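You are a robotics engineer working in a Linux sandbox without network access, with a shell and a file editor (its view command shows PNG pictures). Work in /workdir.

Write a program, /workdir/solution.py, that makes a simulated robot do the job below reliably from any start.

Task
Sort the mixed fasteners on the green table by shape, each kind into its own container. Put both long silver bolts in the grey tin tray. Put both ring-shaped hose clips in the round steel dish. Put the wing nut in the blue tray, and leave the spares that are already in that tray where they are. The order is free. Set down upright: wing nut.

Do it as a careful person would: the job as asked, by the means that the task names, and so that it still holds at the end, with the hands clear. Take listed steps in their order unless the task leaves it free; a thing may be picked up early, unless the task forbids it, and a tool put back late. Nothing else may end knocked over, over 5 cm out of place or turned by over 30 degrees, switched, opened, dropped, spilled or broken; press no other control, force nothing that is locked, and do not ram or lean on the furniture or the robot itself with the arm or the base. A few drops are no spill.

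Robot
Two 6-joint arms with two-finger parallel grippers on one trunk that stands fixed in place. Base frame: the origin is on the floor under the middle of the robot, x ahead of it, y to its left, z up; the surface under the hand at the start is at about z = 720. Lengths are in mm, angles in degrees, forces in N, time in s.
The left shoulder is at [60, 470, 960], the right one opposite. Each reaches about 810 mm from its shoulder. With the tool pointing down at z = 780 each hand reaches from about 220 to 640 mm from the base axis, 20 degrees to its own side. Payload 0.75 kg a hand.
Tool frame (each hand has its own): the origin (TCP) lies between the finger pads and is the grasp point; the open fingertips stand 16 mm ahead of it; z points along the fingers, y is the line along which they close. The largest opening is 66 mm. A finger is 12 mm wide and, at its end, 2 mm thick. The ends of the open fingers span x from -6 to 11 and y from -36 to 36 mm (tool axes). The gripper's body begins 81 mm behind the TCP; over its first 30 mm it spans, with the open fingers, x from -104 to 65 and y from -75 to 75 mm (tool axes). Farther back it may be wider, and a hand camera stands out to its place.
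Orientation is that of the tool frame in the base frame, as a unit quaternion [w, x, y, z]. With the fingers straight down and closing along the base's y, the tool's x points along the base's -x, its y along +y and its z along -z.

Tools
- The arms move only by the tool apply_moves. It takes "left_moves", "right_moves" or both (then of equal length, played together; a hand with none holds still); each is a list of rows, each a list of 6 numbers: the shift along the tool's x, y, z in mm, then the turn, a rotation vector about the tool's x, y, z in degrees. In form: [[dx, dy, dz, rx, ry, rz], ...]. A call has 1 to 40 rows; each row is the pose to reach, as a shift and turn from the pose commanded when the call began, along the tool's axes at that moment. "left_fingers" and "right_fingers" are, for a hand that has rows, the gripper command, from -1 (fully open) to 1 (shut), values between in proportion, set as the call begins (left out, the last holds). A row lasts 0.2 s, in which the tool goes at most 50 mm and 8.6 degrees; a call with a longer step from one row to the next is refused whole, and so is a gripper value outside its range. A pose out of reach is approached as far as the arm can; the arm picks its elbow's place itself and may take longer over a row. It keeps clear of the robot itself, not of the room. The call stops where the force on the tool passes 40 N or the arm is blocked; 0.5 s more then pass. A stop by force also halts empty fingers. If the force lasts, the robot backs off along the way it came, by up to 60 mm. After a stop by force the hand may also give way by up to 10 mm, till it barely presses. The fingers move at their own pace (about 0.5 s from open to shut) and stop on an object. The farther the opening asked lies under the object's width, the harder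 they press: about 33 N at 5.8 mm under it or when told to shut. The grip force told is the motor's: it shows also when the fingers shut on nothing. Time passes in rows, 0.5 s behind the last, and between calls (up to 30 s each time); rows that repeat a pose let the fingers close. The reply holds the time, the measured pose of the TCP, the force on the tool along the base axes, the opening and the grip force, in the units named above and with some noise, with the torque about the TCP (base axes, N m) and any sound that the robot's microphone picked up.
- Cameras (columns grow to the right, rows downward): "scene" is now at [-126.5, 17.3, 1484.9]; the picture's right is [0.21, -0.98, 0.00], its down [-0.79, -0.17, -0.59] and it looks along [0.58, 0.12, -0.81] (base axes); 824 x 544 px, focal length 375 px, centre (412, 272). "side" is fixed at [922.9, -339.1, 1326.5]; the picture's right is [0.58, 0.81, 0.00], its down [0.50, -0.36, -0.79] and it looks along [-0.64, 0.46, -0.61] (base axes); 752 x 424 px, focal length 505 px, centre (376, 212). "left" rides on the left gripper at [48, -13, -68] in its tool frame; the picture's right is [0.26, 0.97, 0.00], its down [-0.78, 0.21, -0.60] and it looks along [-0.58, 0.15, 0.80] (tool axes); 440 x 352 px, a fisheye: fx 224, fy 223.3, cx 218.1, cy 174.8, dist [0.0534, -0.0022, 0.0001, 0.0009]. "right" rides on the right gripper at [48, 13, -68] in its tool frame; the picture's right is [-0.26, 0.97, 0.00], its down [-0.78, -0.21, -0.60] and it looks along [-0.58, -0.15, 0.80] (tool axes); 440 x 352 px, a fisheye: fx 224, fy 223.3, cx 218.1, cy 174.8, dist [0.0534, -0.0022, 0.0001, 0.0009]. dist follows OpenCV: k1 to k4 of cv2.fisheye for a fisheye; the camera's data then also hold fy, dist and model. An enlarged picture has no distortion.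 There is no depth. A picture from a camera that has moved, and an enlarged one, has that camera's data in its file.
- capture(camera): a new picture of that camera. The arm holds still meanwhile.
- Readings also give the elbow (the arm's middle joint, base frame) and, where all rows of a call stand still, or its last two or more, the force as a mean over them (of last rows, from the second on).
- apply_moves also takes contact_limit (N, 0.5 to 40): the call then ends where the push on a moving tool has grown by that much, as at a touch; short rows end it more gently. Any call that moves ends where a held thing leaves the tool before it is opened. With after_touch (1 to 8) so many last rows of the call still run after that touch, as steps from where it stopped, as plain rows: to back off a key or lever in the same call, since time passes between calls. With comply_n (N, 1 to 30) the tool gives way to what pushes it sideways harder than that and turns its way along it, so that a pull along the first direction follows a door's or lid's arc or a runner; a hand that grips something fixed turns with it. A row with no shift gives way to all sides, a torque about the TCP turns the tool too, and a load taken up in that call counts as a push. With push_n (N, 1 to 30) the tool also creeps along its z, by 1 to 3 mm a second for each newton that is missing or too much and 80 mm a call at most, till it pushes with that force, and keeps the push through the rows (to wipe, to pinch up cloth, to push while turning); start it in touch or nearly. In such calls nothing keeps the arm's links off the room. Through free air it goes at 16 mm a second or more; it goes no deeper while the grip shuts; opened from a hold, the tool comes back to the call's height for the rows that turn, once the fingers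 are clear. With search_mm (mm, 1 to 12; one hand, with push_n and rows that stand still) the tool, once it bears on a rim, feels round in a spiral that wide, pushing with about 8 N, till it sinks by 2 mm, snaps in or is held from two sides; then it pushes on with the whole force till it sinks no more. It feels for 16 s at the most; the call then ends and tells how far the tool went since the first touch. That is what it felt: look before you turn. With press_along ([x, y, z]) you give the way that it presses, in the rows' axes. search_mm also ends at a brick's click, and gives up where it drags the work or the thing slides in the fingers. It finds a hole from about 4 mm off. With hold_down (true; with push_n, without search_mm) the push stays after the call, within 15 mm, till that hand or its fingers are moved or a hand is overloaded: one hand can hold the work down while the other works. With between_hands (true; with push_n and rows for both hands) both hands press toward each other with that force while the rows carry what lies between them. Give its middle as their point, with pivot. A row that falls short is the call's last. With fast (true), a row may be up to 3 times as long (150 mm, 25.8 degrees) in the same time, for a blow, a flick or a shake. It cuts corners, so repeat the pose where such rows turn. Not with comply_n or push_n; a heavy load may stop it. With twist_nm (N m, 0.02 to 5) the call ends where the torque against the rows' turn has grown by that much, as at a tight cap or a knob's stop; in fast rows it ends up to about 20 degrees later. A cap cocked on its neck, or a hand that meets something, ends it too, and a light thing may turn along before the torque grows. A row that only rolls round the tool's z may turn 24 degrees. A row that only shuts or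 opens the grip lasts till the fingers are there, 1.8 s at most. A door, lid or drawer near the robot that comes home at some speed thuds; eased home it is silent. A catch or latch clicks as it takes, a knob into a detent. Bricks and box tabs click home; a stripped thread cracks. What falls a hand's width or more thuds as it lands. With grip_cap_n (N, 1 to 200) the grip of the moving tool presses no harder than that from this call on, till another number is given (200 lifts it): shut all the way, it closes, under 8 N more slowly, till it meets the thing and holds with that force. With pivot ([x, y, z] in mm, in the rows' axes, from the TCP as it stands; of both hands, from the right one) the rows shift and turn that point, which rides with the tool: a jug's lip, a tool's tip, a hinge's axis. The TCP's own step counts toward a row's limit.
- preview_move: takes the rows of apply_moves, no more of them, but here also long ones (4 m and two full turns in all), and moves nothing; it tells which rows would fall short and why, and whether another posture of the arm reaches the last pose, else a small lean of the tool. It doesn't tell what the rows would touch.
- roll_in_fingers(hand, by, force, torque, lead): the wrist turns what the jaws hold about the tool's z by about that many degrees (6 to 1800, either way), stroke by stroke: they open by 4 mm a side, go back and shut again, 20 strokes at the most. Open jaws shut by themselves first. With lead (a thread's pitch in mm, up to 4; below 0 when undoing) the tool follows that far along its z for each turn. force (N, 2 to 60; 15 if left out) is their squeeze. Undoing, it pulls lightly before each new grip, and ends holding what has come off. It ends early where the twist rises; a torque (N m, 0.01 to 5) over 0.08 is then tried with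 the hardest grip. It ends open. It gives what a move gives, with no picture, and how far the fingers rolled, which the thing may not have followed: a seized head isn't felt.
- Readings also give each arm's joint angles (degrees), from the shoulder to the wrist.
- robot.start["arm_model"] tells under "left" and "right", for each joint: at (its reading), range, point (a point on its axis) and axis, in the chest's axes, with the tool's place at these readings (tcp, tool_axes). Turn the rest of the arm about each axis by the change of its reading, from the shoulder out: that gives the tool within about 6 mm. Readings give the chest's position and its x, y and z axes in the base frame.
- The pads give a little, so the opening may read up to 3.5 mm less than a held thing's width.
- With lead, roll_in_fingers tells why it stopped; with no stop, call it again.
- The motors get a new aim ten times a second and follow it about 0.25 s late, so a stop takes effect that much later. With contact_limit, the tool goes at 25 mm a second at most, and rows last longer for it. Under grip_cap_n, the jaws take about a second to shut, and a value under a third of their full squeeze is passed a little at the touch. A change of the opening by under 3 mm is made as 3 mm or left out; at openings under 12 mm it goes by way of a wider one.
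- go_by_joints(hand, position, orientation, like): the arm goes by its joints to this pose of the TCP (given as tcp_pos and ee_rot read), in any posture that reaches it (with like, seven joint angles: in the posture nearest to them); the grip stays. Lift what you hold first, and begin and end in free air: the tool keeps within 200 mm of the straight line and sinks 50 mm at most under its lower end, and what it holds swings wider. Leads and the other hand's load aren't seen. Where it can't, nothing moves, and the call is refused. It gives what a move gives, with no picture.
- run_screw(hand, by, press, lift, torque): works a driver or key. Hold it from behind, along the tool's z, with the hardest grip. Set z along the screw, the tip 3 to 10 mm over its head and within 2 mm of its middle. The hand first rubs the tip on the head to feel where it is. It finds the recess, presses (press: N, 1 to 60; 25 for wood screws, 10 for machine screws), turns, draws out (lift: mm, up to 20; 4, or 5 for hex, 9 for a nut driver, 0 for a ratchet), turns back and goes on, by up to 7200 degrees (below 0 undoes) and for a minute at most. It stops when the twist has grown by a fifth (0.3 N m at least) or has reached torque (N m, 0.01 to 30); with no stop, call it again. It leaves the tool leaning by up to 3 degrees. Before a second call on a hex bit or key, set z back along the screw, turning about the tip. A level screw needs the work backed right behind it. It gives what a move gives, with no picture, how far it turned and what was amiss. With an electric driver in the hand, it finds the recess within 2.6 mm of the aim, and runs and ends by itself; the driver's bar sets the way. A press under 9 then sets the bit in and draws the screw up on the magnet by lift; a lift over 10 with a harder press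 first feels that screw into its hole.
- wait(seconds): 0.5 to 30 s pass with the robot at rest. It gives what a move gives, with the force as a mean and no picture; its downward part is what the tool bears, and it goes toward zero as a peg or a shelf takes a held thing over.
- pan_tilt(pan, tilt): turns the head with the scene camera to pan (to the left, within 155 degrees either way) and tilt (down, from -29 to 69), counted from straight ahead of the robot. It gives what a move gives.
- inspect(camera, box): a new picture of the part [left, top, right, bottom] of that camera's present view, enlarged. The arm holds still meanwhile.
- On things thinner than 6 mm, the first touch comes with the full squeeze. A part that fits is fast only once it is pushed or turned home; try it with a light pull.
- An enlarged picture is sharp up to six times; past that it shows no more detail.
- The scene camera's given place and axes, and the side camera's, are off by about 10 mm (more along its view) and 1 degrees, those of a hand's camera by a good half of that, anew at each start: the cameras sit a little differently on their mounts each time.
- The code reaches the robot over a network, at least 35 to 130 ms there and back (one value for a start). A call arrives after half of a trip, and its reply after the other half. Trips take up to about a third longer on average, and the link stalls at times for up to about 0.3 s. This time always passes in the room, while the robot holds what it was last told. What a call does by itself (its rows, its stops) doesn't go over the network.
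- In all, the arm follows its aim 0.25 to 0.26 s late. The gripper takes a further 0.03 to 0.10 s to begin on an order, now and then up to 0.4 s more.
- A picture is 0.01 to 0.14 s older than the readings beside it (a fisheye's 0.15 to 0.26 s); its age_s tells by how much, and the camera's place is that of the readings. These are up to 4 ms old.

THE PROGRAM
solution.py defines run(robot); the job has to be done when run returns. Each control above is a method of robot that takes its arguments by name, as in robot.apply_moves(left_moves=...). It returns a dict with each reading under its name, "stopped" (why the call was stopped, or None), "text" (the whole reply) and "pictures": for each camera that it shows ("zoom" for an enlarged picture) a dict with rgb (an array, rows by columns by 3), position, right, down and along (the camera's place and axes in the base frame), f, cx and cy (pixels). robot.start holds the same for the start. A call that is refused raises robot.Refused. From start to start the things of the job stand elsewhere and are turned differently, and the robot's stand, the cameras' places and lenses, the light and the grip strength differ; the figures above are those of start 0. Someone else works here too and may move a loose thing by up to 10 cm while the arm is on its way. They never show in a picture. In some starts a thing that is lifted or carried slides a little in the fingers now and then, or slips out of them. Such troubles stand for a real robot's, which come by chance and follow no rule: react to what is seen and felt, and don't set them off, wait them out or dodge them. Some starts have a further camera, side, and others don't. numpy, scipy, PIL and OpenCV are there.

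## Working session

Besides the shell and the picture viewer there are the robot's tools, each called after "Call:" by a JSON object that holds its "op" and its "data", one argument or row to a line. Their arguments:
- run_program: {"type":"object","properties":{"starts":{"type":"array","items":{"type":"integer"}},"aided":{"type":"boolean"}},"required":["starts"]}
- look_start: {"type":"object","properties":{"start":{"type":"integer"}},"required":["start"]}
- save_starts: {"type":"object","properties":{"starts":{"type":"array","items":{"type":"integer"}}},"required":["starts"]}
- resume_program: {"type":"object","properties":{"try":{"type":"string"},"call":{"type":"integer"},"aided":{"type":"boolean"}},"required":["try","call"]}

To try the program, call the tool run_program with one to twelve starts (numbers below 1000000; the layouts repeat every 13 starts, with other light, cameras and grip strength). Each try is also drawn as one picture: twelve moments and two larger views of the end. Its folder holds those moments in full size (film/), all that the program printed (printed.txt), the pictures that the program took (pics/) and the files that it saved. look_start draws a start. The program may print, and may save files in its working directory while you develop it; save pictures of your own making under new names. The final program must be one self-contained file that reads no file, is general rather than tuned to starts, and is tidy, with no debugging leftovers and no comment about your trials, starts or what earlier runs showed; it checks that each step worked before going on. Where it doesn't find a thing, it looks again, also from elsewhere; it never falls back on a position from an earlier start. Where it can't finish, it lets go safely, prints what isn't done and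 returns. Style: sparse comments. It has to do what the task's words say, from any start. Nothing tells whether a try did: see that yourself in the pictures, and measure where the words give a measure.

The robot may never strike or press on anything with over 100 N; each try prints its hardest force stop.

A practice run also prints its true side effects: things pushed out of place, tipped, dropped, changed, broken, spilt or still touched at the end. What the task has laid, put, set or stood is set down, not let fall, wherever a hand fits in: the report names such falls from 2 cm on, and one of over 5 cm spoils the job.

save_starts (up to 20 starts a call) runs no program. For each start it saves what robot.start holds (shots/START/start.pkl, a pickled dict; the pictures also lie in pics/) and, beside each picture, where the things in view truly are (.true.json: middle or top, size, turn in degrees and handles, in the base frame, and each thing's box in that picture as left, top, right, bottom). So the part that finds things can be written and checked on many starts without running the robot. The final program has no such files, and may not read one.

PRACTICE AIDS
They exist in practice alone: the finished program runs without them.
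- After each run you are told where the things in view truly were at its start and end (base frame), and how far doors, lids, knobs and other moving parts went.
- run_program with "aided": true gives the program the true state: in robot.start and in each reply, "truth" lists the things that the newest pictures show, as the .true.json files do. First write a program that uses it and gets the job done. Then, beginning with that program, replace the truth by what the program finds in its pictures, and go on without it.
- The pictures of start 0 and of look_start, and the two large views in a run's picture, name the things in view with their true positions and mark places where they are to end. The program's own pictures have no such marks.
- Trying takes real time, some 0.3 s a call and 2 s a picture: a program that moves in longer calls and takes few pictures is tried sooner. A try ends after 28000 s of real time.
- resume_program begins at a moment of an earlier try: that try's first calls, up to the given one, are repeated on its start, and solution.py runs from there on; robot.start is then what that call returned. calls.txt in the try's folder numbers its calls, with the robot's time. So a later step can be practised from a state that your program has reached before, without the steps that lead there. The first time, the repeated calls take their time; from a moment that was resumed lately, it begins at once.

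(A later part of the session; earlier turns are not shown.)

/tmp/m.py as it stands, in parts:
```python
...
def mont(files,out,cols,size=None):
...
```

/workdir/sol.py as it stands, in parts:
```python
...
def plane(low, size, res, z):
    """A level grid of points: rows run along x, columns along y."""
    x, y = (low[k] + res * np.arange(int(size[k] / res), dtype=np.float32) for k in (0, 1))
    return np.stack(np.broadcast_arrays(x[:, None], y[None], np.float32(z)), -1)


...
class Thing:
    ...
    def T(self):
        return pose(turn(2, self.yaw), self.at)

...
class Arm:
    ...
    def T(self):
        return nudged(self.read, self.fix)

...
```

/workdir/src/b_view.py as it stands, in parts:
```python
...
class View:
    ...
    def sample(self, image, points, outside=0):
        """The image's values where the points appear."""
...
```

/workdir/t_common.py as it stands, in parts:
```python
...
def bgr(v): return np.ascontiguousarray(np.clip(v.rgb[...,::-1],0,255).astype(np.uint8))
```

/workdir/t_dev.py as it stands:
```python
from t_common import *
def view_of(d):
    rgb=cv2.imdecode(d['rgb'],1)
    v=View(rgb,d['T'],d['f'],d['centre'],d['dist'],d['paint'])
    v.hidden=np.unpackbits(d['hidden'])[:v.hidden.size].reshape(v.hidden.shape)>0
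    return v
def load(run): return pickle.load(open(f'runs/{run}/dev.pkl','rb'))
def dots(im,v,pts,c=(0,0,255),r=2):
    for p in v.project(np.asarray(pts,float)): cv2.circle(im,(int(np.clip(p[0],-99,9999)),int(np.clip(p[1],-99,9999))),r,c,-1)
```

```bash
cd /workdir && python3 - <<'E'
from t_dev import *
ims=[]
for run,c in (('019_start101',(262,92)),('019_start102',(415,235))):
    L=load(run); T=[e for e in L if e[0]=='top']; v=view_of(T[-1][1]); c=np.array(c,float)
    ims.append(np.clip(v.sample(v.rgb,plane(c-70,(140,140),140/330,5)),0,255).astype(np.uint8)[::-1,::-1,::-1])
    looks=[e for e in L if e[0]=='look' and e[5] is not None and np.linalg.norm(e[5][:2]-c)<75 and e[3][2,3]>90]
    for e in looks[:3]:
        ims.append(cv2.resize(bgr(view_of(e[2])),(330,330),interpolation=cv2.INTER_AREA))
    print([t for t in looks[0][6] if t.get('tilt',0)>10])
    while len(ims)%4: ims.append(np.zeros((330,330,3),np.uint8))
mont(ims,'v/slips.png',4)
E
for s in 101 102 109; do echo == $s; grep -B6 'held thing left' runs/019_start$s/dev.txt | grep -E 'plan|left the tool' | grep -v '>>' | cut -c1-130; done
```

```text
[{'name': 'wing nut', 'centre': [267.0, 96.0, 725.0], 'size': [38.0, 12.0, 19.0], 'yaw': 39.0, 'tilt': 114, 'foot_top_z': [716.0, 735.0]}]
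[{'name': 'hose clip', 'centre': [415.0, 231.0, 739.0], 'size': [42.0, 49.0, 12.0], 'yaw': 139.0, 'tilt': 90, 'foot_top_z': [709.0, 768.0]}]
== 101
 plan wing nut left 53 [ 259.  120.   10. -170.   29.  -12.] [591.  60.  11. -40.  29.   0.] lift 36.0
  ! 146 apply_moves stopped in row 5 (left hand): the held thing left the tool; the comman []
== 102
 plan hose clip left 8 [418. 100.   7. -31.   0.   0.] [422. 323.  21. -30.   0.   0.] lift 54.0
  ! 36 apply_moves stopped in row 8 (left hand): the held thing left the tool; the comman []
== 109
 plan hose clip left 9 [411.  64.   7.  -0.   0.   0.] [373. 273.  21. -50.   0.   0.] lift 54.0
  ! 83 apply_moves stopped in row 7 (left hand): the held thing left the tool; the comman []
 plan hose clip left 13 [417.  67.   7.  -6.   0.   0.] [ 373.  274.   21. -100.    0.    0.] lift 54.0
  ! 104 apply_moves stopped in row 7 (left hand): the held thing left the tool; the comman []
```

View /workdir/v/slips.png

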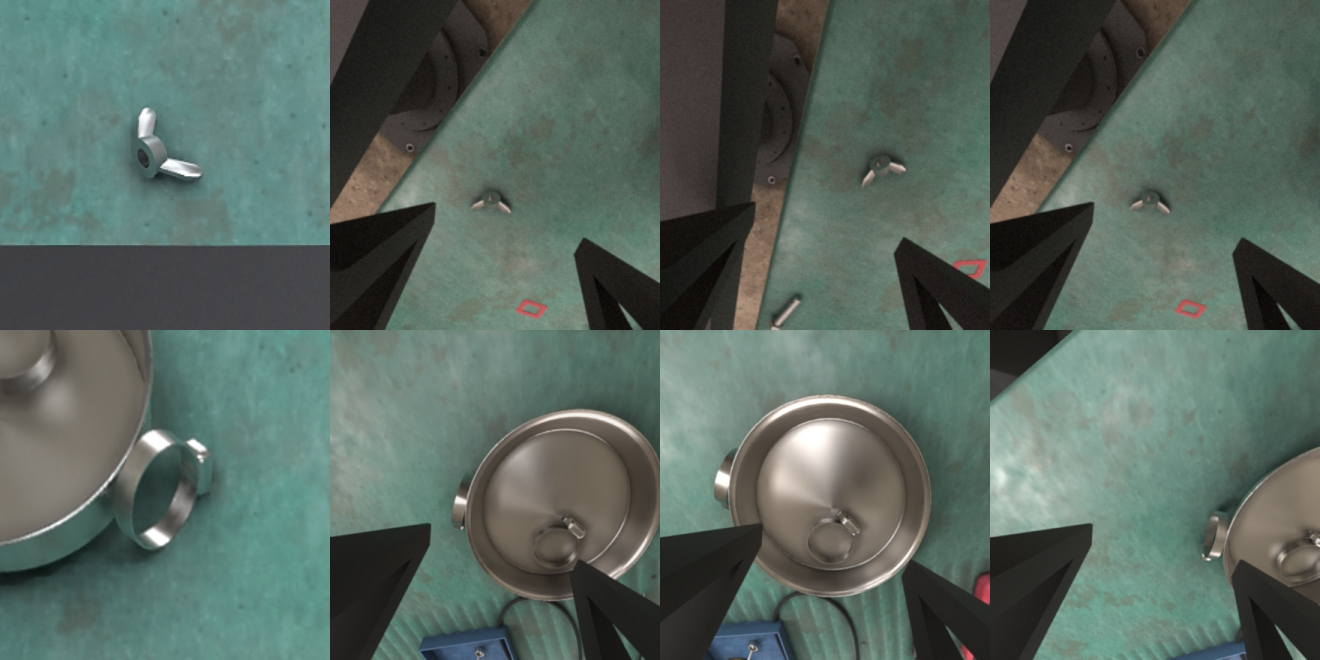

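```bash
cd /workdir && ls && wc -l src/* && cat build.sh && cat src/a_head.py src/b_view.py
```

```text
__pycache__
build.sh
cal.pkl
close.pkl
mont.py
pics
runs
shots
sol.py
solution.py
src
src_bak1
start0
t_common.py
t_dev.py
t_eval.py
t_inside.py
t_looks.py
t_tops.py
tops.pkl
v
   91 src/a_head.py
  219 src/b_view.py
  291 src/c_things.py
  289 src/d_arm.py
  285 src/e_plan.py
  328 src/f_job.py
   62 src/x_base.py
   80 src/x_vis.py
   35 src/y_exp1.py
   25 src/y_exp2.py
   63 src/z_dev.py
 1768 total
#!/bin/bash
# build.sh -> sol.py (clean); build.sh dev -> solution.py with logging; build.sh final -> clean solution.py
cd /workdir; cat src/[a-h]_*.py > sol.py
[ "$1" = dev ] && cat sol.py src/z_dev.py > solution.py
[ "$1" = final ] && cp sol.py solution.py
python3 -m py_compile sol.py
"""Sort bolts, hose clips and a wing nut into their containers.

The head camera maps the table from above. Every hand picture is matched to the table's
texture in that map, which tells where the hand truly is. The map's frame is the base frame
with the table top at z = 0. Lengths are in mm, angles in degrees.
"""
from copy import copy
from dataclasses import dataclass, replace
from functools import cached_property

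import cv2
import numpy as np
from scipy import ndimage
from scipy.optimize import least_squares
from scipy.spatial.transform import Rotation

TABLE_Z = 720.0
MAP_LOW = np.array([150.0, -480.0])
MAP_SIZE = np.array([660.0, 960.0])
MAP_RES = 0.6
UP = np.array([0.0, 0.0, 1.0])


class Trouble(Exception):
    """A step did not work; look again and plan anew."""


# ---------------------------------------------------------------- geometry

def turn(axis, angle):
    """Rotation matrices about the x (0), y (1) or z (2) axis."""
    a = np.radians(np.asarray(angle, float))
    i, j = (axis + 1) % 3, (axis + 2) % 3
    R = np.zeros(a.shape + (3, 3))
    R[..., axis, axis] = 1
    R[..., i, i] = R[..., j, j] = np.cos(a)
    R[..., j, i] = np.sin(a)
    R[..., i, j] = -np.sin(a)
    return R


def pose(R, p):
    T = np.zeros(np.broadcast_shapes(np.shape(R)[:-2], np.shape(p)[:-1]) + (4, 4))
    T[..., :3, :3], T[..., :3, 3], T[..., 3, 3] = R, p, 1
    return T


def carry(T, points):
    """Points (n, 3) moved by one pose or by a stack of poses."""
    return points @ np.swapaxes(T[..., :3, :3], -1, -2) + T[..., None, :3, 3]


def nudged(T, change):
    """T shifted by change[:3] and turned about its own origin by the rotation vector change[3:]."""
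    R = Rotation.from_rotvec(change[3:], degrees=True).as_matrix()
    return pose(R @ T[..., :3, :3], T[..., :3, 3] + change[:3])


def difference(T, base):
    """The change for which nudged(base, change) is T."""
    R = Rotation.from_matrix(T[:3, :3] @ base[:3, :3].T)
    return np.r_[T[:3, 3] - base[:3, 3], R.as_rotvec(degrees=True)]


def wrap(angle, period=360):
    return (angle + period / 2) % period - period / 2


def heading(angle):
    a = np.radians(angle)
    return np.stack([np.cos(a), np.sin(a), np.zeros_like(a)], -1)


def lattice(*axes):
    return np.stack(np.meshgrid(*axes, indexing="ij"), -1).reshape(-1, len(axes))


def plane(low, size, res, z):
    """A level grid of points: rows run along x, columns along y."""
    x, y = (low[k] + res * np.arange(int(size[k] / res), dtype=np.float32) for k in (0, 1))
    return np.stack(np.broadcast_arrays(x[:, None], y[None], np.float32(z)), -1)


def blur(image, sigma):
    return cv2.GaussianBlur(image.astype(np.float32), (0, 0), sigma)


def disc(radius):
    r = np.arange(-int(radius), int(radius) + 1)
    return (np.hypot(r[:, None], r) <= radius).astype(np.uint8)


# ---------------------------------------------------------------- pictures

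class View:
    """A picture, its lens, and its camera's pose in the map's frame."""

    def __init__(self, rgb, T, f, centre, dist=None, paint=None):
        self.rgb, self.T, self.dist = rgb, T, dist
        self.f, self.centre = np.asarray(f, float), np.asarray(centre, float) - 0.5
        self.paint = self.table_paint() if paint is None else paint
        self.hidden = rgb.max(2) == 0
        self.metal_floor = False

    @classmethod
    def of(cls, reply, paint=None):
        pic = next(iter(reply["pictures"].values()))
        R = Rotation.from_matrix(np.c_[pic["right"], pic["down"], pic["along"]]).as_matrix()
        dist = pic["dist"] if pic.get("model") == "fisheye" else None
        return cls(pic["rgb"], pose(R, pic["position"] - TABLE_Z * UP),
                   (pic["f"], pic.get("fy", pic["f"])), (pic["cx"], pic["cy"]), dist, paint)

    @property
    def eye(self):
        return self.T[:3, 3]

    def project(self, points):
        d = (points - self.eye.astype(points.dtype)) @ self.T[:3, :3].astype(points.dtype)
        if self.dist is None:
            scale = 1 / np.maximum(d[..., 2], 1e-3)
        else:
            r = np.maximum(np.hypot(d[..., 0], d[..., 1]), 1e-6)
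            a = np.arctan2(r, d[..., 2])
            scale = a * np.polyval([*self.dist[::-1], 1], a * a) / r
        return (self.centre + self.f * d[..., :2] * scale[..., None]).astype(np.float32)

    def sample(self, image, points, outside=0):
        """The image's values where the points appear."""
        uv = np.clip(self.project(points), -9, 9999).reshape(-1, 2)
        count = len(uv)
        uv = np.pad(uv, ((0, 1024 - count % 1024), (0, 0))).reshape(-1, 1024, 2)
        values = cv2.remap(image.astype(np.float32, copy=False), uv, None, cv2.INTER_LINEAR,
                           borderValue=(outside,) * 4)
        return values.reshape((-1,) + image.shape[2:])[:count].reshape(points.shape[:-1] + image.shape[2:])

    def cover(self, points, margin=0):
        """The pixels that the points' hull covers."""
        mask = np.zeros(self.hidden.shape, np.uint8)
        cv2.fillConvexPoly(mask, cv2.convexHull(np.clip(self.project(points), -5000, 5000).astype(np.int32)), 1)
        return cv2.dilate(mask, disc(margin)) > 0

    def hide(self, hulls):
        for points in hulls:
            self.hidden |= self.cover(points, 2)

    @cached_property
    def log(self):
        return np.log(blur(self.rgb, 0.8) + 4)

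    def table_paint(self):
        """How green and how blue the table's paint looks to this camera."""
        r, g, b = self.log[::3, ::3].reshape(-1, 3).T
        green = g - (r + b) / 2
        painted = (green > 0.09) & (green < 0.35) & (g > 3.6)
        if painted.sum() < 200:
            return 0.17, -0.07
        return float(np.median(green[painted])), float(np.median((b - g)[painted]))

    @cached_property
    def green(self):
        """0 on neutral things, 1 on the table."""
        return self.log @ np.float32([-0.5, 1, -0.5]) / self.paint[0]

    @cached_property
    def blue(self):
        """About 0 on the table and on metal, 0.3 on the blue tray."""
        return self.log[..., 2] - self.log[..., 1] - self.paint[1]

    @cached_property
    def shine(self):
        """High on the upward faces of metal parts."""
        grey = -np.abs(np.minimum(self.green, 1.4) + 0.3)
        warm = np.clip(self.log[..., 0] - self.log[..., 2], -0.6, 0.4)
        return 0.34 * grey + 0.3 * warm + 0.4 * self.log[..., 1]

    @cached_property
    def light(self):
        """Brightness against the table's."""
        painted = self.green > 0.6
        level = float(np.median(self.log[..., 1][painted])) if painted.sum() > 500 else 4.8
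        return np.exp(self.log[..., 1] - level)

    @cached_property
    def table(self):
        green, blue = blur(self.green, 1.2), blur(self.blue, 1.2)
        return (green > 0.36) & (green < 2.0) & (np.abs(blue) < 0.12) & (self.light > 0.4) & ~self.hidden

    @cached_property
    def washers(self):
        """The flat red spares in the blue tray."""
        return cv2.dilate(np.uint8((self.green < -1.6) & (self.blue > 0)), disc(3)) > 0

    @cached_property
    def ground(self):
        """What lies about level with the table: its paint, and the blue tray's floor."""
        return self.table | ((np.abs(blur(self.blue, 1.2) - 0.34) < 0.15) | self.washers) & ~self.hidden


def stitch(tiles):
    """Pictures taken from one place, joined into one that looks straight down."""
    grid = plane(MAP_LOW, MAP_SIZE, MAP_RES, 0)
    total, weight = np.zeros(grid.shape, np.float32), np.zeros(grid.shape[:2], np.float32)
    for tile in tiles:
        inside = np.pad(np.ones(np.subtract(tile.rgb.shape[:2], 6), np.uint8), 3)
        w = tile.sample(cv2.distanceTransform(inside, cv2.DIST_L2, 3) ** 2, grid)
        total += tile.sample(tile.rgb, grid) * w[..., None]
        weight += w
    eye = tiles[0].eye
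    R = np.array([[0, 1, 0], [1, 0, 0], [0, 0, -1.0]])
    return View(total / np.maximum(weight, 1e-6)[..., None], pose(R, eye), (eye[2] / MAP_RES,) * 2,
                (eye[:2] - MAP_LOW)[::-1] / MAP_RES + 0.5)


def table_texture(view, low, size, res, reach=np.inf):
    """The paint's fine pattern seen from above, at even contrast, and where it is seen."""
    grid = plane(low, size, res, 0)
    seen = view.sample(view.ground, grid) > 0.99
    seen &= np.linalg.norm(grid[..., :2] - view.eye[:2], axis=-1) < reach
    seen = cv2.erode(seen.astype(np.uint8), disc(2)).astype(np.float32)
    log = view.sample(view.log, grid)
    layers = np.dstack([log[..., 1], log[..., 1] - log[..., 0]]) * seen[..., None]

    def smooth(image, sigma):
        return blur(image, sigma) / (blur(seen, sigma)[..., None] + 1e-4)

    detail = (smooth(layers, 0.9) - smooth(layers, 4.5)) * seen[..., None]
    power = smooth(detail ** 2, 9).sum(2, keepdims=True)
    return detail / np.sqrt(power + 0.005 ** 2), seen


class TableMap:
    """The table's texture, against which a hand camera's pose is measured."""

    def __init__(self):
        self.levels = {}

    def draw(self, top):
        self.levels = {res: table_texture(top, MAP_LOW, MAP_SIZE, res)[0] for res in (MAP_RES, 2 * MAP_RES)}

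    def match(self, view, res, half, search):
        """Table points as the view has them, and where the map has the same patches."""
        full = self.levels[res]
        reach = max(1.8 * view.eye[2], 190)
        first = np.clip((view.eye[:2] - reach - MAP_LOW) // res, 0, np.subtract(full.shape[:2], 60)).astype(int)
        count = np.minimum(int(2 * reach / res), full.shape[:2] - first)
        low = MAP_LOW + first * res
        texture, seen = table_texture(view, low, (count + 0.5) * res, res, reach)
        s = int(search / res)
        full = cv2.copyMakeBorder(full, s, s, s, s, cv2.BORDER_CONSTANT)[first[0]:, first[1]:]
        pairs = []
        for i, j in lattice(range(half, count[0] - half, half), range(half, count[1] - half, half)):
            window = np.s_[i - half:i + half + 1, j - half:j + half + 1]
            if not seen[i, j] or seen[window].mean() < 0.65:
                continue
            around = full[i - half:i + half + 2 * s + 1, j - half:j + half + 2 * s + 1]
            fit = cv2.matchTemplate(around, texture[window], cv2.TM_CCORR) / (2 * half + 1) ** 2
            a, b = np.unravel_index(fit.argmax(), fit.shape)
            if 0 < a < 2 * s and 0 < b < 2 * s and fit[a, b] > 0.2:
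                shift = np.array([a + summit(fit[a - 1:a + 2, b]), b + summit(fit[a, b - 1:b + 2])]) - s
                pairs.append([(i, j), (i, j) + shift])
        return low + res * np.reshape(pairs, (-1, 2, 2)).transpose(1, 0, 2)

    def locate(self, view, doubt):
        """Correct the view's pose. Returns the matched rays and map points, or None."""
        guess = view.T
        for res, half, search in ((2 * MAP_RES, 16, doubt), (MAP_RES, 20, 6), (MAP_RES, 20, 3)):
            here, there = self.match(view, res, half, search)
            good = cv2.findHomography(here, there, cv2.RANSAC, 2.5 * res)[1] if len(here) >= 8 else None
            if good is None or good.sum() < (7 if search == doubt else 20):
                view.T = guess
                return None
            good = good.ravel() > 0
            rays = (np.c_[here[good], np.zeros(good.sum())] - view.eye) @ view.T[:3, :3]
            there = there[good]

            def misfit(change):
                return np.r_[(on_table(nudged(guess, change), rays) - there).ravel(),
                             change * [0.02, 0.02, 0.02, 0.3, 0.3, 0.3]]

            fit = least_squares(misfit, difference(view.T, guess), loss="soft_l1", f_scale=res / 2)
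            view.T = nudged(guess, fit.x)
        if np.median(np.abs(fit.fun)) > 0.7 or np.abs(fit.x[3:]).max() > min(doubt ** 2 / 50, 10):
            view.T = guess
            return None
        return rays, there


def summit(three):
    """Offset of the peak of a parabola through three values."""
    a, b, c = three
    return 0.5 * (a - c) / np.minimum(a - 2 * b + c, -1e-9)


def on_table(T, rays, z=0):
    d = rays @ T[:3, :3].T
    return T[:2, 3] + d[..., :2] * (z - T[2, 3]) / d[..., 2:]


def head_tilt(top, sightings):
    """The turn of the head camera that makes its map agree best with the hand pictures."""
    head_rays = [(np.c_[there, np.zeros(len(there))] - top.eye) @ top.T[:3, :3] for _, _, there in sightings]

    def misfit(x):
        head = nudged(top.T, np.r_[0, 0, 0, x[:2], 0])
        parts = [on_table(nudged(T, change), rays) - on_table(head, seen)
                 for (T, rays, _), seen, change in zip(sightings, head_rays, x[2:].reshape(-1, 6))]
        return np.r_[np.concatenate(parts).ravel(), 0.5 * x[:2]]

    return least_squares(misfit, np.zeros(2 + 6 * len(sightings)), loss="soft_l1", f_scale=0.3).x[:2]
```

```bash
cd /workdir && cat src/c_things.py
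```

```text
# ---------------------------------------------------------------- things

@dataclass
class Thing:
    kind: str
    at: np.ndarray  # the middle of its underside
    yaw: float
    score: float = 1.0

    @property
    def T(self):
        return pose(turn(2, self.yaw), self.at)

    def local(self, points):
        return (points - self.at) @ turn(2, self.yaw)

    def to_own(self, part):
        return replace(part, at=self.local(part.at), yaw=part.yaw - self.yaw)

    def from_own(self, part):
        return replace(part, at=carry(self.T, part.at[None])[0], yaw=part.yaw + self.yaw)


# length, width and height of the rim; the dish is round
CONTAINERS = {"tin tray": (130, 90, 22), "steel dish": (150, 150, 42), "blue tray": (170, 120, 22)}
FLOOR_Z = {"tin tray": 2.0, "steel dish": 14.0, "blue tray": 2.0}
WALL = {"tin tray": 1.5, "steel dish": 13.0, "blue tray": 3.0}  # from the rim's outer edge to the floor's
HOME = {"bolt": "tin tray", "hose clip": "steel dish", "wing nut": "blue tray"}
COUNT = {"bolt": 2, "hose clip": 2, "wing nut": 1}


def depth_inside(container, points):
    """How far inside the container's rim the points lie, seen from above."""
    length, width, _ = CONTAINERS[container.kind]
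    x, y = np.moveaxis(np.abs(container.local(points)[..., :2]), -1, 0)
    if container.kind == "steel dish":
        return length / 2 - np.hypot(x, y)
    return np.minimum(length / 2 - x, width / 2 - y)


def vacated(view, container, margin):
    """Whether the table shows where the container is thought to stand."""
    points = carry(container.T, lattice(*[np.arange(-84, 85, 4.0)] * 2, [CONTAINERS[container.kind][2]]))
    return view.sample(view.table, points[depth_inside(container, points) > margin]).mean() > 0.04


def rim_outline(kind):
    """Points on the rim's outer edge, and their outward directions."""
    length, width, height = CONTAINERS[kind]
    if kind == "steel dish":
        normals = heading(np.arange(0, 360, 4.0))
        return normals * length / 2 + height * UP, normals
    points, normals = [], []
    for angle, out, along in ((0, length, width), (90, width, length), (180, length, width), (270, width, length)):
        for s in np.arange(4 - along / 2, along / 2 - 3, 4.0):
            points.append(heading(angle) * out / 2 + heading(angle + 90) * s + height * UP)
            normals.append(heading(angle))
    return np.array(points), np.array(normals)


def fit_rim(view, container, scaled=False):
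    """The container fitted to the edges near its rim, and its size against the expected one."""
    outline, normals = rim_outline(container.kind)
    outside = blur(np.clip(view.green, -0.2, 0.8), 0.8)
    if container.kind == "blue tray":
        outside = blur(-3 * np.clip(view.blue, 0, 0.3), 0.8)
        facing = ((container.local(view.eye) - outline) * normals).sum(1) > 0
        outline[facing, 2] = 0
    x = np.array([*container.at[:2], container.yaw, 1.0])

    def placed(x):
        return carry(pose(turn(2, x[2]), np.r_[x[:2], 0]), outline * [x[3], x[3], 1])

    for span in (9, 4, 2.5):
        steps = np.arange(-span - 0.75, span + 0.8, 0.25)
        points, across = placed(x), normals @ turn(2, x[2]).T
        line = points[:, None] + across[:, None] * steps[:, None]
        profile = view.sample(outside, line)
        rise = profile[:, 6:] - profile[:, :-6]
        visible = view.sample(view.hidden, line, 1).max(1) < 0.5
        edges = points + across * steps[3:-3][rise.argmax(1), None]
        sharp = visible & (rise.max(1) > 0.1)
        if sharp.sum() < 12:
            return replace(container, score=0.0), 1.0
        start = x.copy()

        def misfit(x):
            gap = ((placed(x) - edges) * across).sum(1)
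            return np.r_[gap[sharp], (x[:3] - start[:3]) * 0.05, (x[3] - 1) * (1 if scaled else 1e4)]

        fit = least_squares(misfit, x, loss="cauchy", f_scale=span / 6, x_scale=[1, 1, 1, 0.01])
        x = fit.x
    score = (np.abs(fit.fun[:-4]) < 1.2).sum() / max(visible.sum(), 40)
    return Thing(container.kind, np.r_[x[:2], 0], x[2], score), x[3]


def find_container(view, kind, scaled=False):
    length, width, height = CONTAINERS[kind]
    res = 3.0
    grid = plane(MAP_LOW, MAP_SIZE, res, height)
    if kind == "blue tray":
        area = np.minimum(view.sample(view.blue > 0.15, grid), view.sample(view.blue > 0.15, grid - height * UP))
    else:
        area = view.sample((np.abs(view.green + 0.3) < 0.66) & (np.abs(view.blue) < 0.2) & (view.light > 0.25), grid)
    patch = plane((-120, -120), (243, 243), res, 0)
    best = None
    for yaw in [0] if kind == "steel dish" else range(0, 180, 5):
        depth = depth_inside(Thing(kind, np.zeros(3), yaw), patch)
        inner, border, band = depth > 0, (depth > 0) & (depth < 9), (depth < 0) & (depth > -9)
        kernel = 0.5 * inner / inner.sum() + 0.5 * border / border.sum() - band / band.sum()
        fit = cv2.filter2D(area, -1, kernel.astype(np.float32), borderType=cv2.BORDER_CONSTANT)
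        cell = np.unravel_index(fit.argmax(), fit.shape)
        if best is None or fit[cell] > best.score:
            best = Thing(kind, np.r_[grid[cell][:2], 0], yaw, fit[cell])
    container, scale = fit_rim(view, best, scaled)
    return (container, scale) if best.score > 0.4 and container.score > 0.3 else (None, 1.0)


@dataclass
class Shape:
    """How a part looks, and the room that it takes."""
    ridges: np.ndarray  # bright lines; rows of point, direction, distance to either side, weight
    anchor: np.ndarray  # a place amid bright metal
    discs: np.ndarray  # upright cylinders; rows of x, y, radius, height
    sure: float  # the ridge score from which on a match counts
    period: float = 360
    contrast: float = 0.3


def ridge(points, direction, gap, weight=1):
    return np.c_[points, np.broadcast_to(direction, points.shape), np.tile((gap, weight), (len(points), 1))]


def ring(radius, z, angles, gap):
    angles = np.asarray(angles, float)
    return ridge(heading(angles) * radius + z * UP, heading(angles + 90), gap)


SHAPES = {
    "bolt": Shape(
        np.vstack([ridge(lattice(np.linspace(-19, 19, 7), [-2.2, 2.2], [9.5]), (1, 0, 0), 9.5),
                   ridge(lattice([-25.5, 25.5], [-2.2, 0, 2.2], [12]), (1, 0, 0), 15),
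                   ridge(lattice([-38, -34, 34, 38], [0], [10.5]), (1, 0, 0), 8, weight=-1.5)]),
        np.array([0, 0, 9.5]),
        np.array([(-24, 0, 10, 18), (24, 0, 10, 18), *[(x, 0, 6, 14) for x in range(-12, 13, 6)]]),
        sure=0.8, period=180, contrast=0.35),
    "hose clip": Shape(
        np.vstack([ring(20.6, 11, np.arange(35, 330, 14.5), 2.0),
                   ridge(lattice([24.8], [-6, -3, 0, 3, 6], [11]), (0, 1, 0), 7)]),
        np.array([24.8, 0, 11]),
        np.array([(0, 0, 21.5, 12), (24, -8, 7, 12), (24, 0, 6, 12), (24, 8, 7, 12)]), sure=0.6, contrast=0.18),
    "wing nut": Shape(
        np.vstack([ring(5.2, 10, [45, 75, 105, 135, -45, -75, -105, -135], 3.8),
                   ridge(np.linspace((9.5, 0, 14), (17, 0, 18), 4), (0.88, 0, 0.47), 3.2),
                   ridge(np.linspace((-9.5, 0, 14), (-17, 0, 18), 4), (-0.88, 0, 0.47), 3.2)]),
        np.array([0, 0, 10.0]),
        np.array([(0, 0, 8, 12), (-14, 0, 5, 19), (14, 0, 5, 19)]), sure=0.72, period=180),
}


def view_into(view, container, others=()):
    """The view prepared for finding parts in a container. On metal, only fine detail tells them."""
    if container.kind == "blue tray":
        return view
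    outline, normals = rim_outline(container.kind)
    floor = (outline - WALL[container.kind] * normals) * (1, 1, 0) + FLOOR_Z[container.kind] * UP
    opening, outer, inner = (view.cover(carry(container.T, points)) for points in (
        outline - 3.5 * normals, floor + 2.5 * normals, floor - 2.5 * normals))
    used = opening & (inner | ~outer) & ~view.hidden
    for part in others:
        used &= ~view.cover(hull_of(part, 2))
    fine = np.abs(view.log[..., 1] - blur(view.log[..., 1], 1.5))
    view = copy(view)
    view.shine = 1.2 * blur(np.tanh(np.maximum(fine - 0.01, 0) / 0.02) * used, 2) / (blur(used, 2) + 0.2)
    view.light, view.metal_floor = np.ones_like(fine), True
    return view


def shape_in(view, kind):
    shape = SHAPES[kind]
    return replace(shape, ridges=shape.ridges + 5 * np.eye(8)[6], sure=shape.sure - 0.15) if view.metal_floor else shape


def ridge_score(view, shape, places, yaws, bright):
    """How well the shape shows at each of the places (n, 3) with each of the yaws."""
    R = turn(2, yaws).astype(np.float32)
    ridges = shape.ridges.astype(np.float32)
    offsets, along = (np.swapaxes(R @ ridges[:, k:k + 3].T, 1, 2) for k in (0, 3))
    across = np.cross(along, (places.mean(0) - view.eye).astype(np.float32))
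    across *= ridges[:, 6:7] / (np.linalg.norm(across, axis=-1, keepdims=True) + 1e-6)
    points = places.astype(np.float32)[:, None, None] + offsets
    sides = np.maximum(view.sample(view.shine, points + across, 9), view.sample(view.shine, points - across, 9))
    rise = (view.sample(bright, points) - sides) / shape.contrast
    weight = ridges[:, 7]
    return np.tanh(1.5 * np.maximum(rise, np.where(weight > 0, -0.15, 0))) @ weight / (weight > 0).sum()


def refine_part(view, part):
    """The part fitted to the picture. A score above 0 is a sure match."""
    shape = shape_in(view, part.kind)
    at, yaw = part.at, part.yaw
    for step in (1, 1, 0.5, 0.25):
        places = at + lattice(*[np.arange(-2, 3) * step] * 2, [0])
        yaws = yaw + np.arange(-2, 3) * step * 3
        score = ridge_score(view, shape, places, yaws, view.shine)
        weight = np.exp((score - score.max()) / 0.01)
        at, yaw = np.average(places, 0, weight.sum(1)), np.average(yaws, 0, weight.sum(0))
    part = Thing(part.kind, at, wrap(yaw), float(score.max()) - shape.sure)
    body = carry(part.T, shape.ridges[shape.ridges[:, 7] > 0, :3])
    if view.metal_floor:
        flaws = [0.8 - view.sample(view.shine, body).mean()]
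    else:
        flaws = [np.median(view.sample(view.green, body)) - 0.7, 0.75 - bare_around(view, part)]
        if part.kind == "bolt":
            flaws += [2 * (unevenness(view, part) - 0.15), 0.85 - np.percentile(view.sample(view.light, body), 70)]
    part.score -= float(np.maximum(flaws, 0).sum())
    return part


def hull_of(part, margin=0.0):
    """Points round the part's bottom (first half) and top."""
    rim = heading(np.arange(0, 360, 30.0))
    return carry(part.T, np.vstack([(x, y, z * height) + rim * (radius + margin)
                                    for z in (0, 1) for x, y, radius, height in SHAPES[part.kind].discs]))


def bare_around(view, part):
    """The share of the part's surroundings that is bare ground."""
    around = hull_of(part, 8)
    hidden = view.sample(view.hidden, around, 1).reshape(2, -1).max(0) > 0.5
    bare = view.sample(view.ground if part.at[2] > 0 else view.table, around).reshape(2, -1).max(0)
    return float(bare[~hidden].mean()) if not hidden.all() else 0.0


def unevenness(view, bolt):
    """How much the brightness changes along a bolt's shank; a spark plug is black and white."""
    points = carry(bolt.T, lattice(np.arange(-17.5, 18), np.arange(-3, 3.5), [9.5])).reshape(6, -1, 3)
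    seen = view.sample(view.hidden, points, 1).max(1) < 0.5
    return float(np.std(np.log(view.sample(view.light, points, 1).mean(1)[seen]))) if seen.any() else 1.0


def find_parts(view, kind, low, size, z=0.0, most=8):
    """The best matches for a kind of part that lies at height z within a rectangle."""
    shape = shape_in(view, kind)
    res = 2.0
    grid = plane(low, size, res / 2, z + shape.anchor[2])
    shine = blur(view.sample(view.shine, grid), 0.8)
    metal = cv2.morphologyEx(shine, cv2.MORPH_TOPHAT, disc(11)) * (view.sample(view.light, grid) > 0.6)
    metal = cv2.dilate(metal, disc(5 if kind == "wing nut" else 1))[::2, ::2]
    anchors = grid[::2, ::2][metal > 0.25]
    if not len(anchors):
        return []
    pixels = view.f[0] / np.linalg.norm(anchors.mean(0) - view.eye)
    bright = cv2.dilate(view.shine, disc(max(1.0 * pixels, 1)))
    yaws = np.arange(0, shape.period, 8.0)
    about_anchor = replace(shape, ridges=shape.ridges - np.r_[shape.anchor, np.zeros(5)])
    tiles = (anchors[:, :2] // 50) @ [100, 1]
    found = []
    for tile in np.unique(tiles):
        places = anchors[tiles == tile]
        score = ridge_score(view, about_anchor, places, yaws, bright)
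        found += [(row.max(), place, yaws[row.argmax()]) for row, place in zip(score, places)]
    parts, tried = [], []
    for score, place, yaw in sorted(found, key=lambda f: -f[0]):
        if len(tried) == 3 * most or score < 0.35:
            break
        if all(np.linalg.norm(place - other) > 5 for other in tried):
            tried.append(place)
            parts.append(refine_part(view, Thing(kind, place - turn(2, yaw) @ shape.anchor, yaw)))
    return distinct(parts)[:most]


def find_inside(view, kind, container, others=()):
    """The sure matches for a kind of part in a container, apart from the other parts there."""
    parts = find_parts(view_into(view, container, others), kind, container.at[:2] - 100, (200, 200),
                       FLOOR_Z[container.kind], most=4)
    return [part for part in parts if part.score > 0 and depth_inside(container, part.at) > 5]


def in_full_view(view, part):
    return view.sample(view.hidden, hull_of(part, 4), 1).mean() < 0.03


def distinct(parts, apart=22):
    kept = []
    for part in sorted(parts, key=lambda p: -p.score):
        if all(np.linalg.norm((part.at - other.at)[:2]) > apart for other in kept):
            kept.append(part)
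    return kept
```

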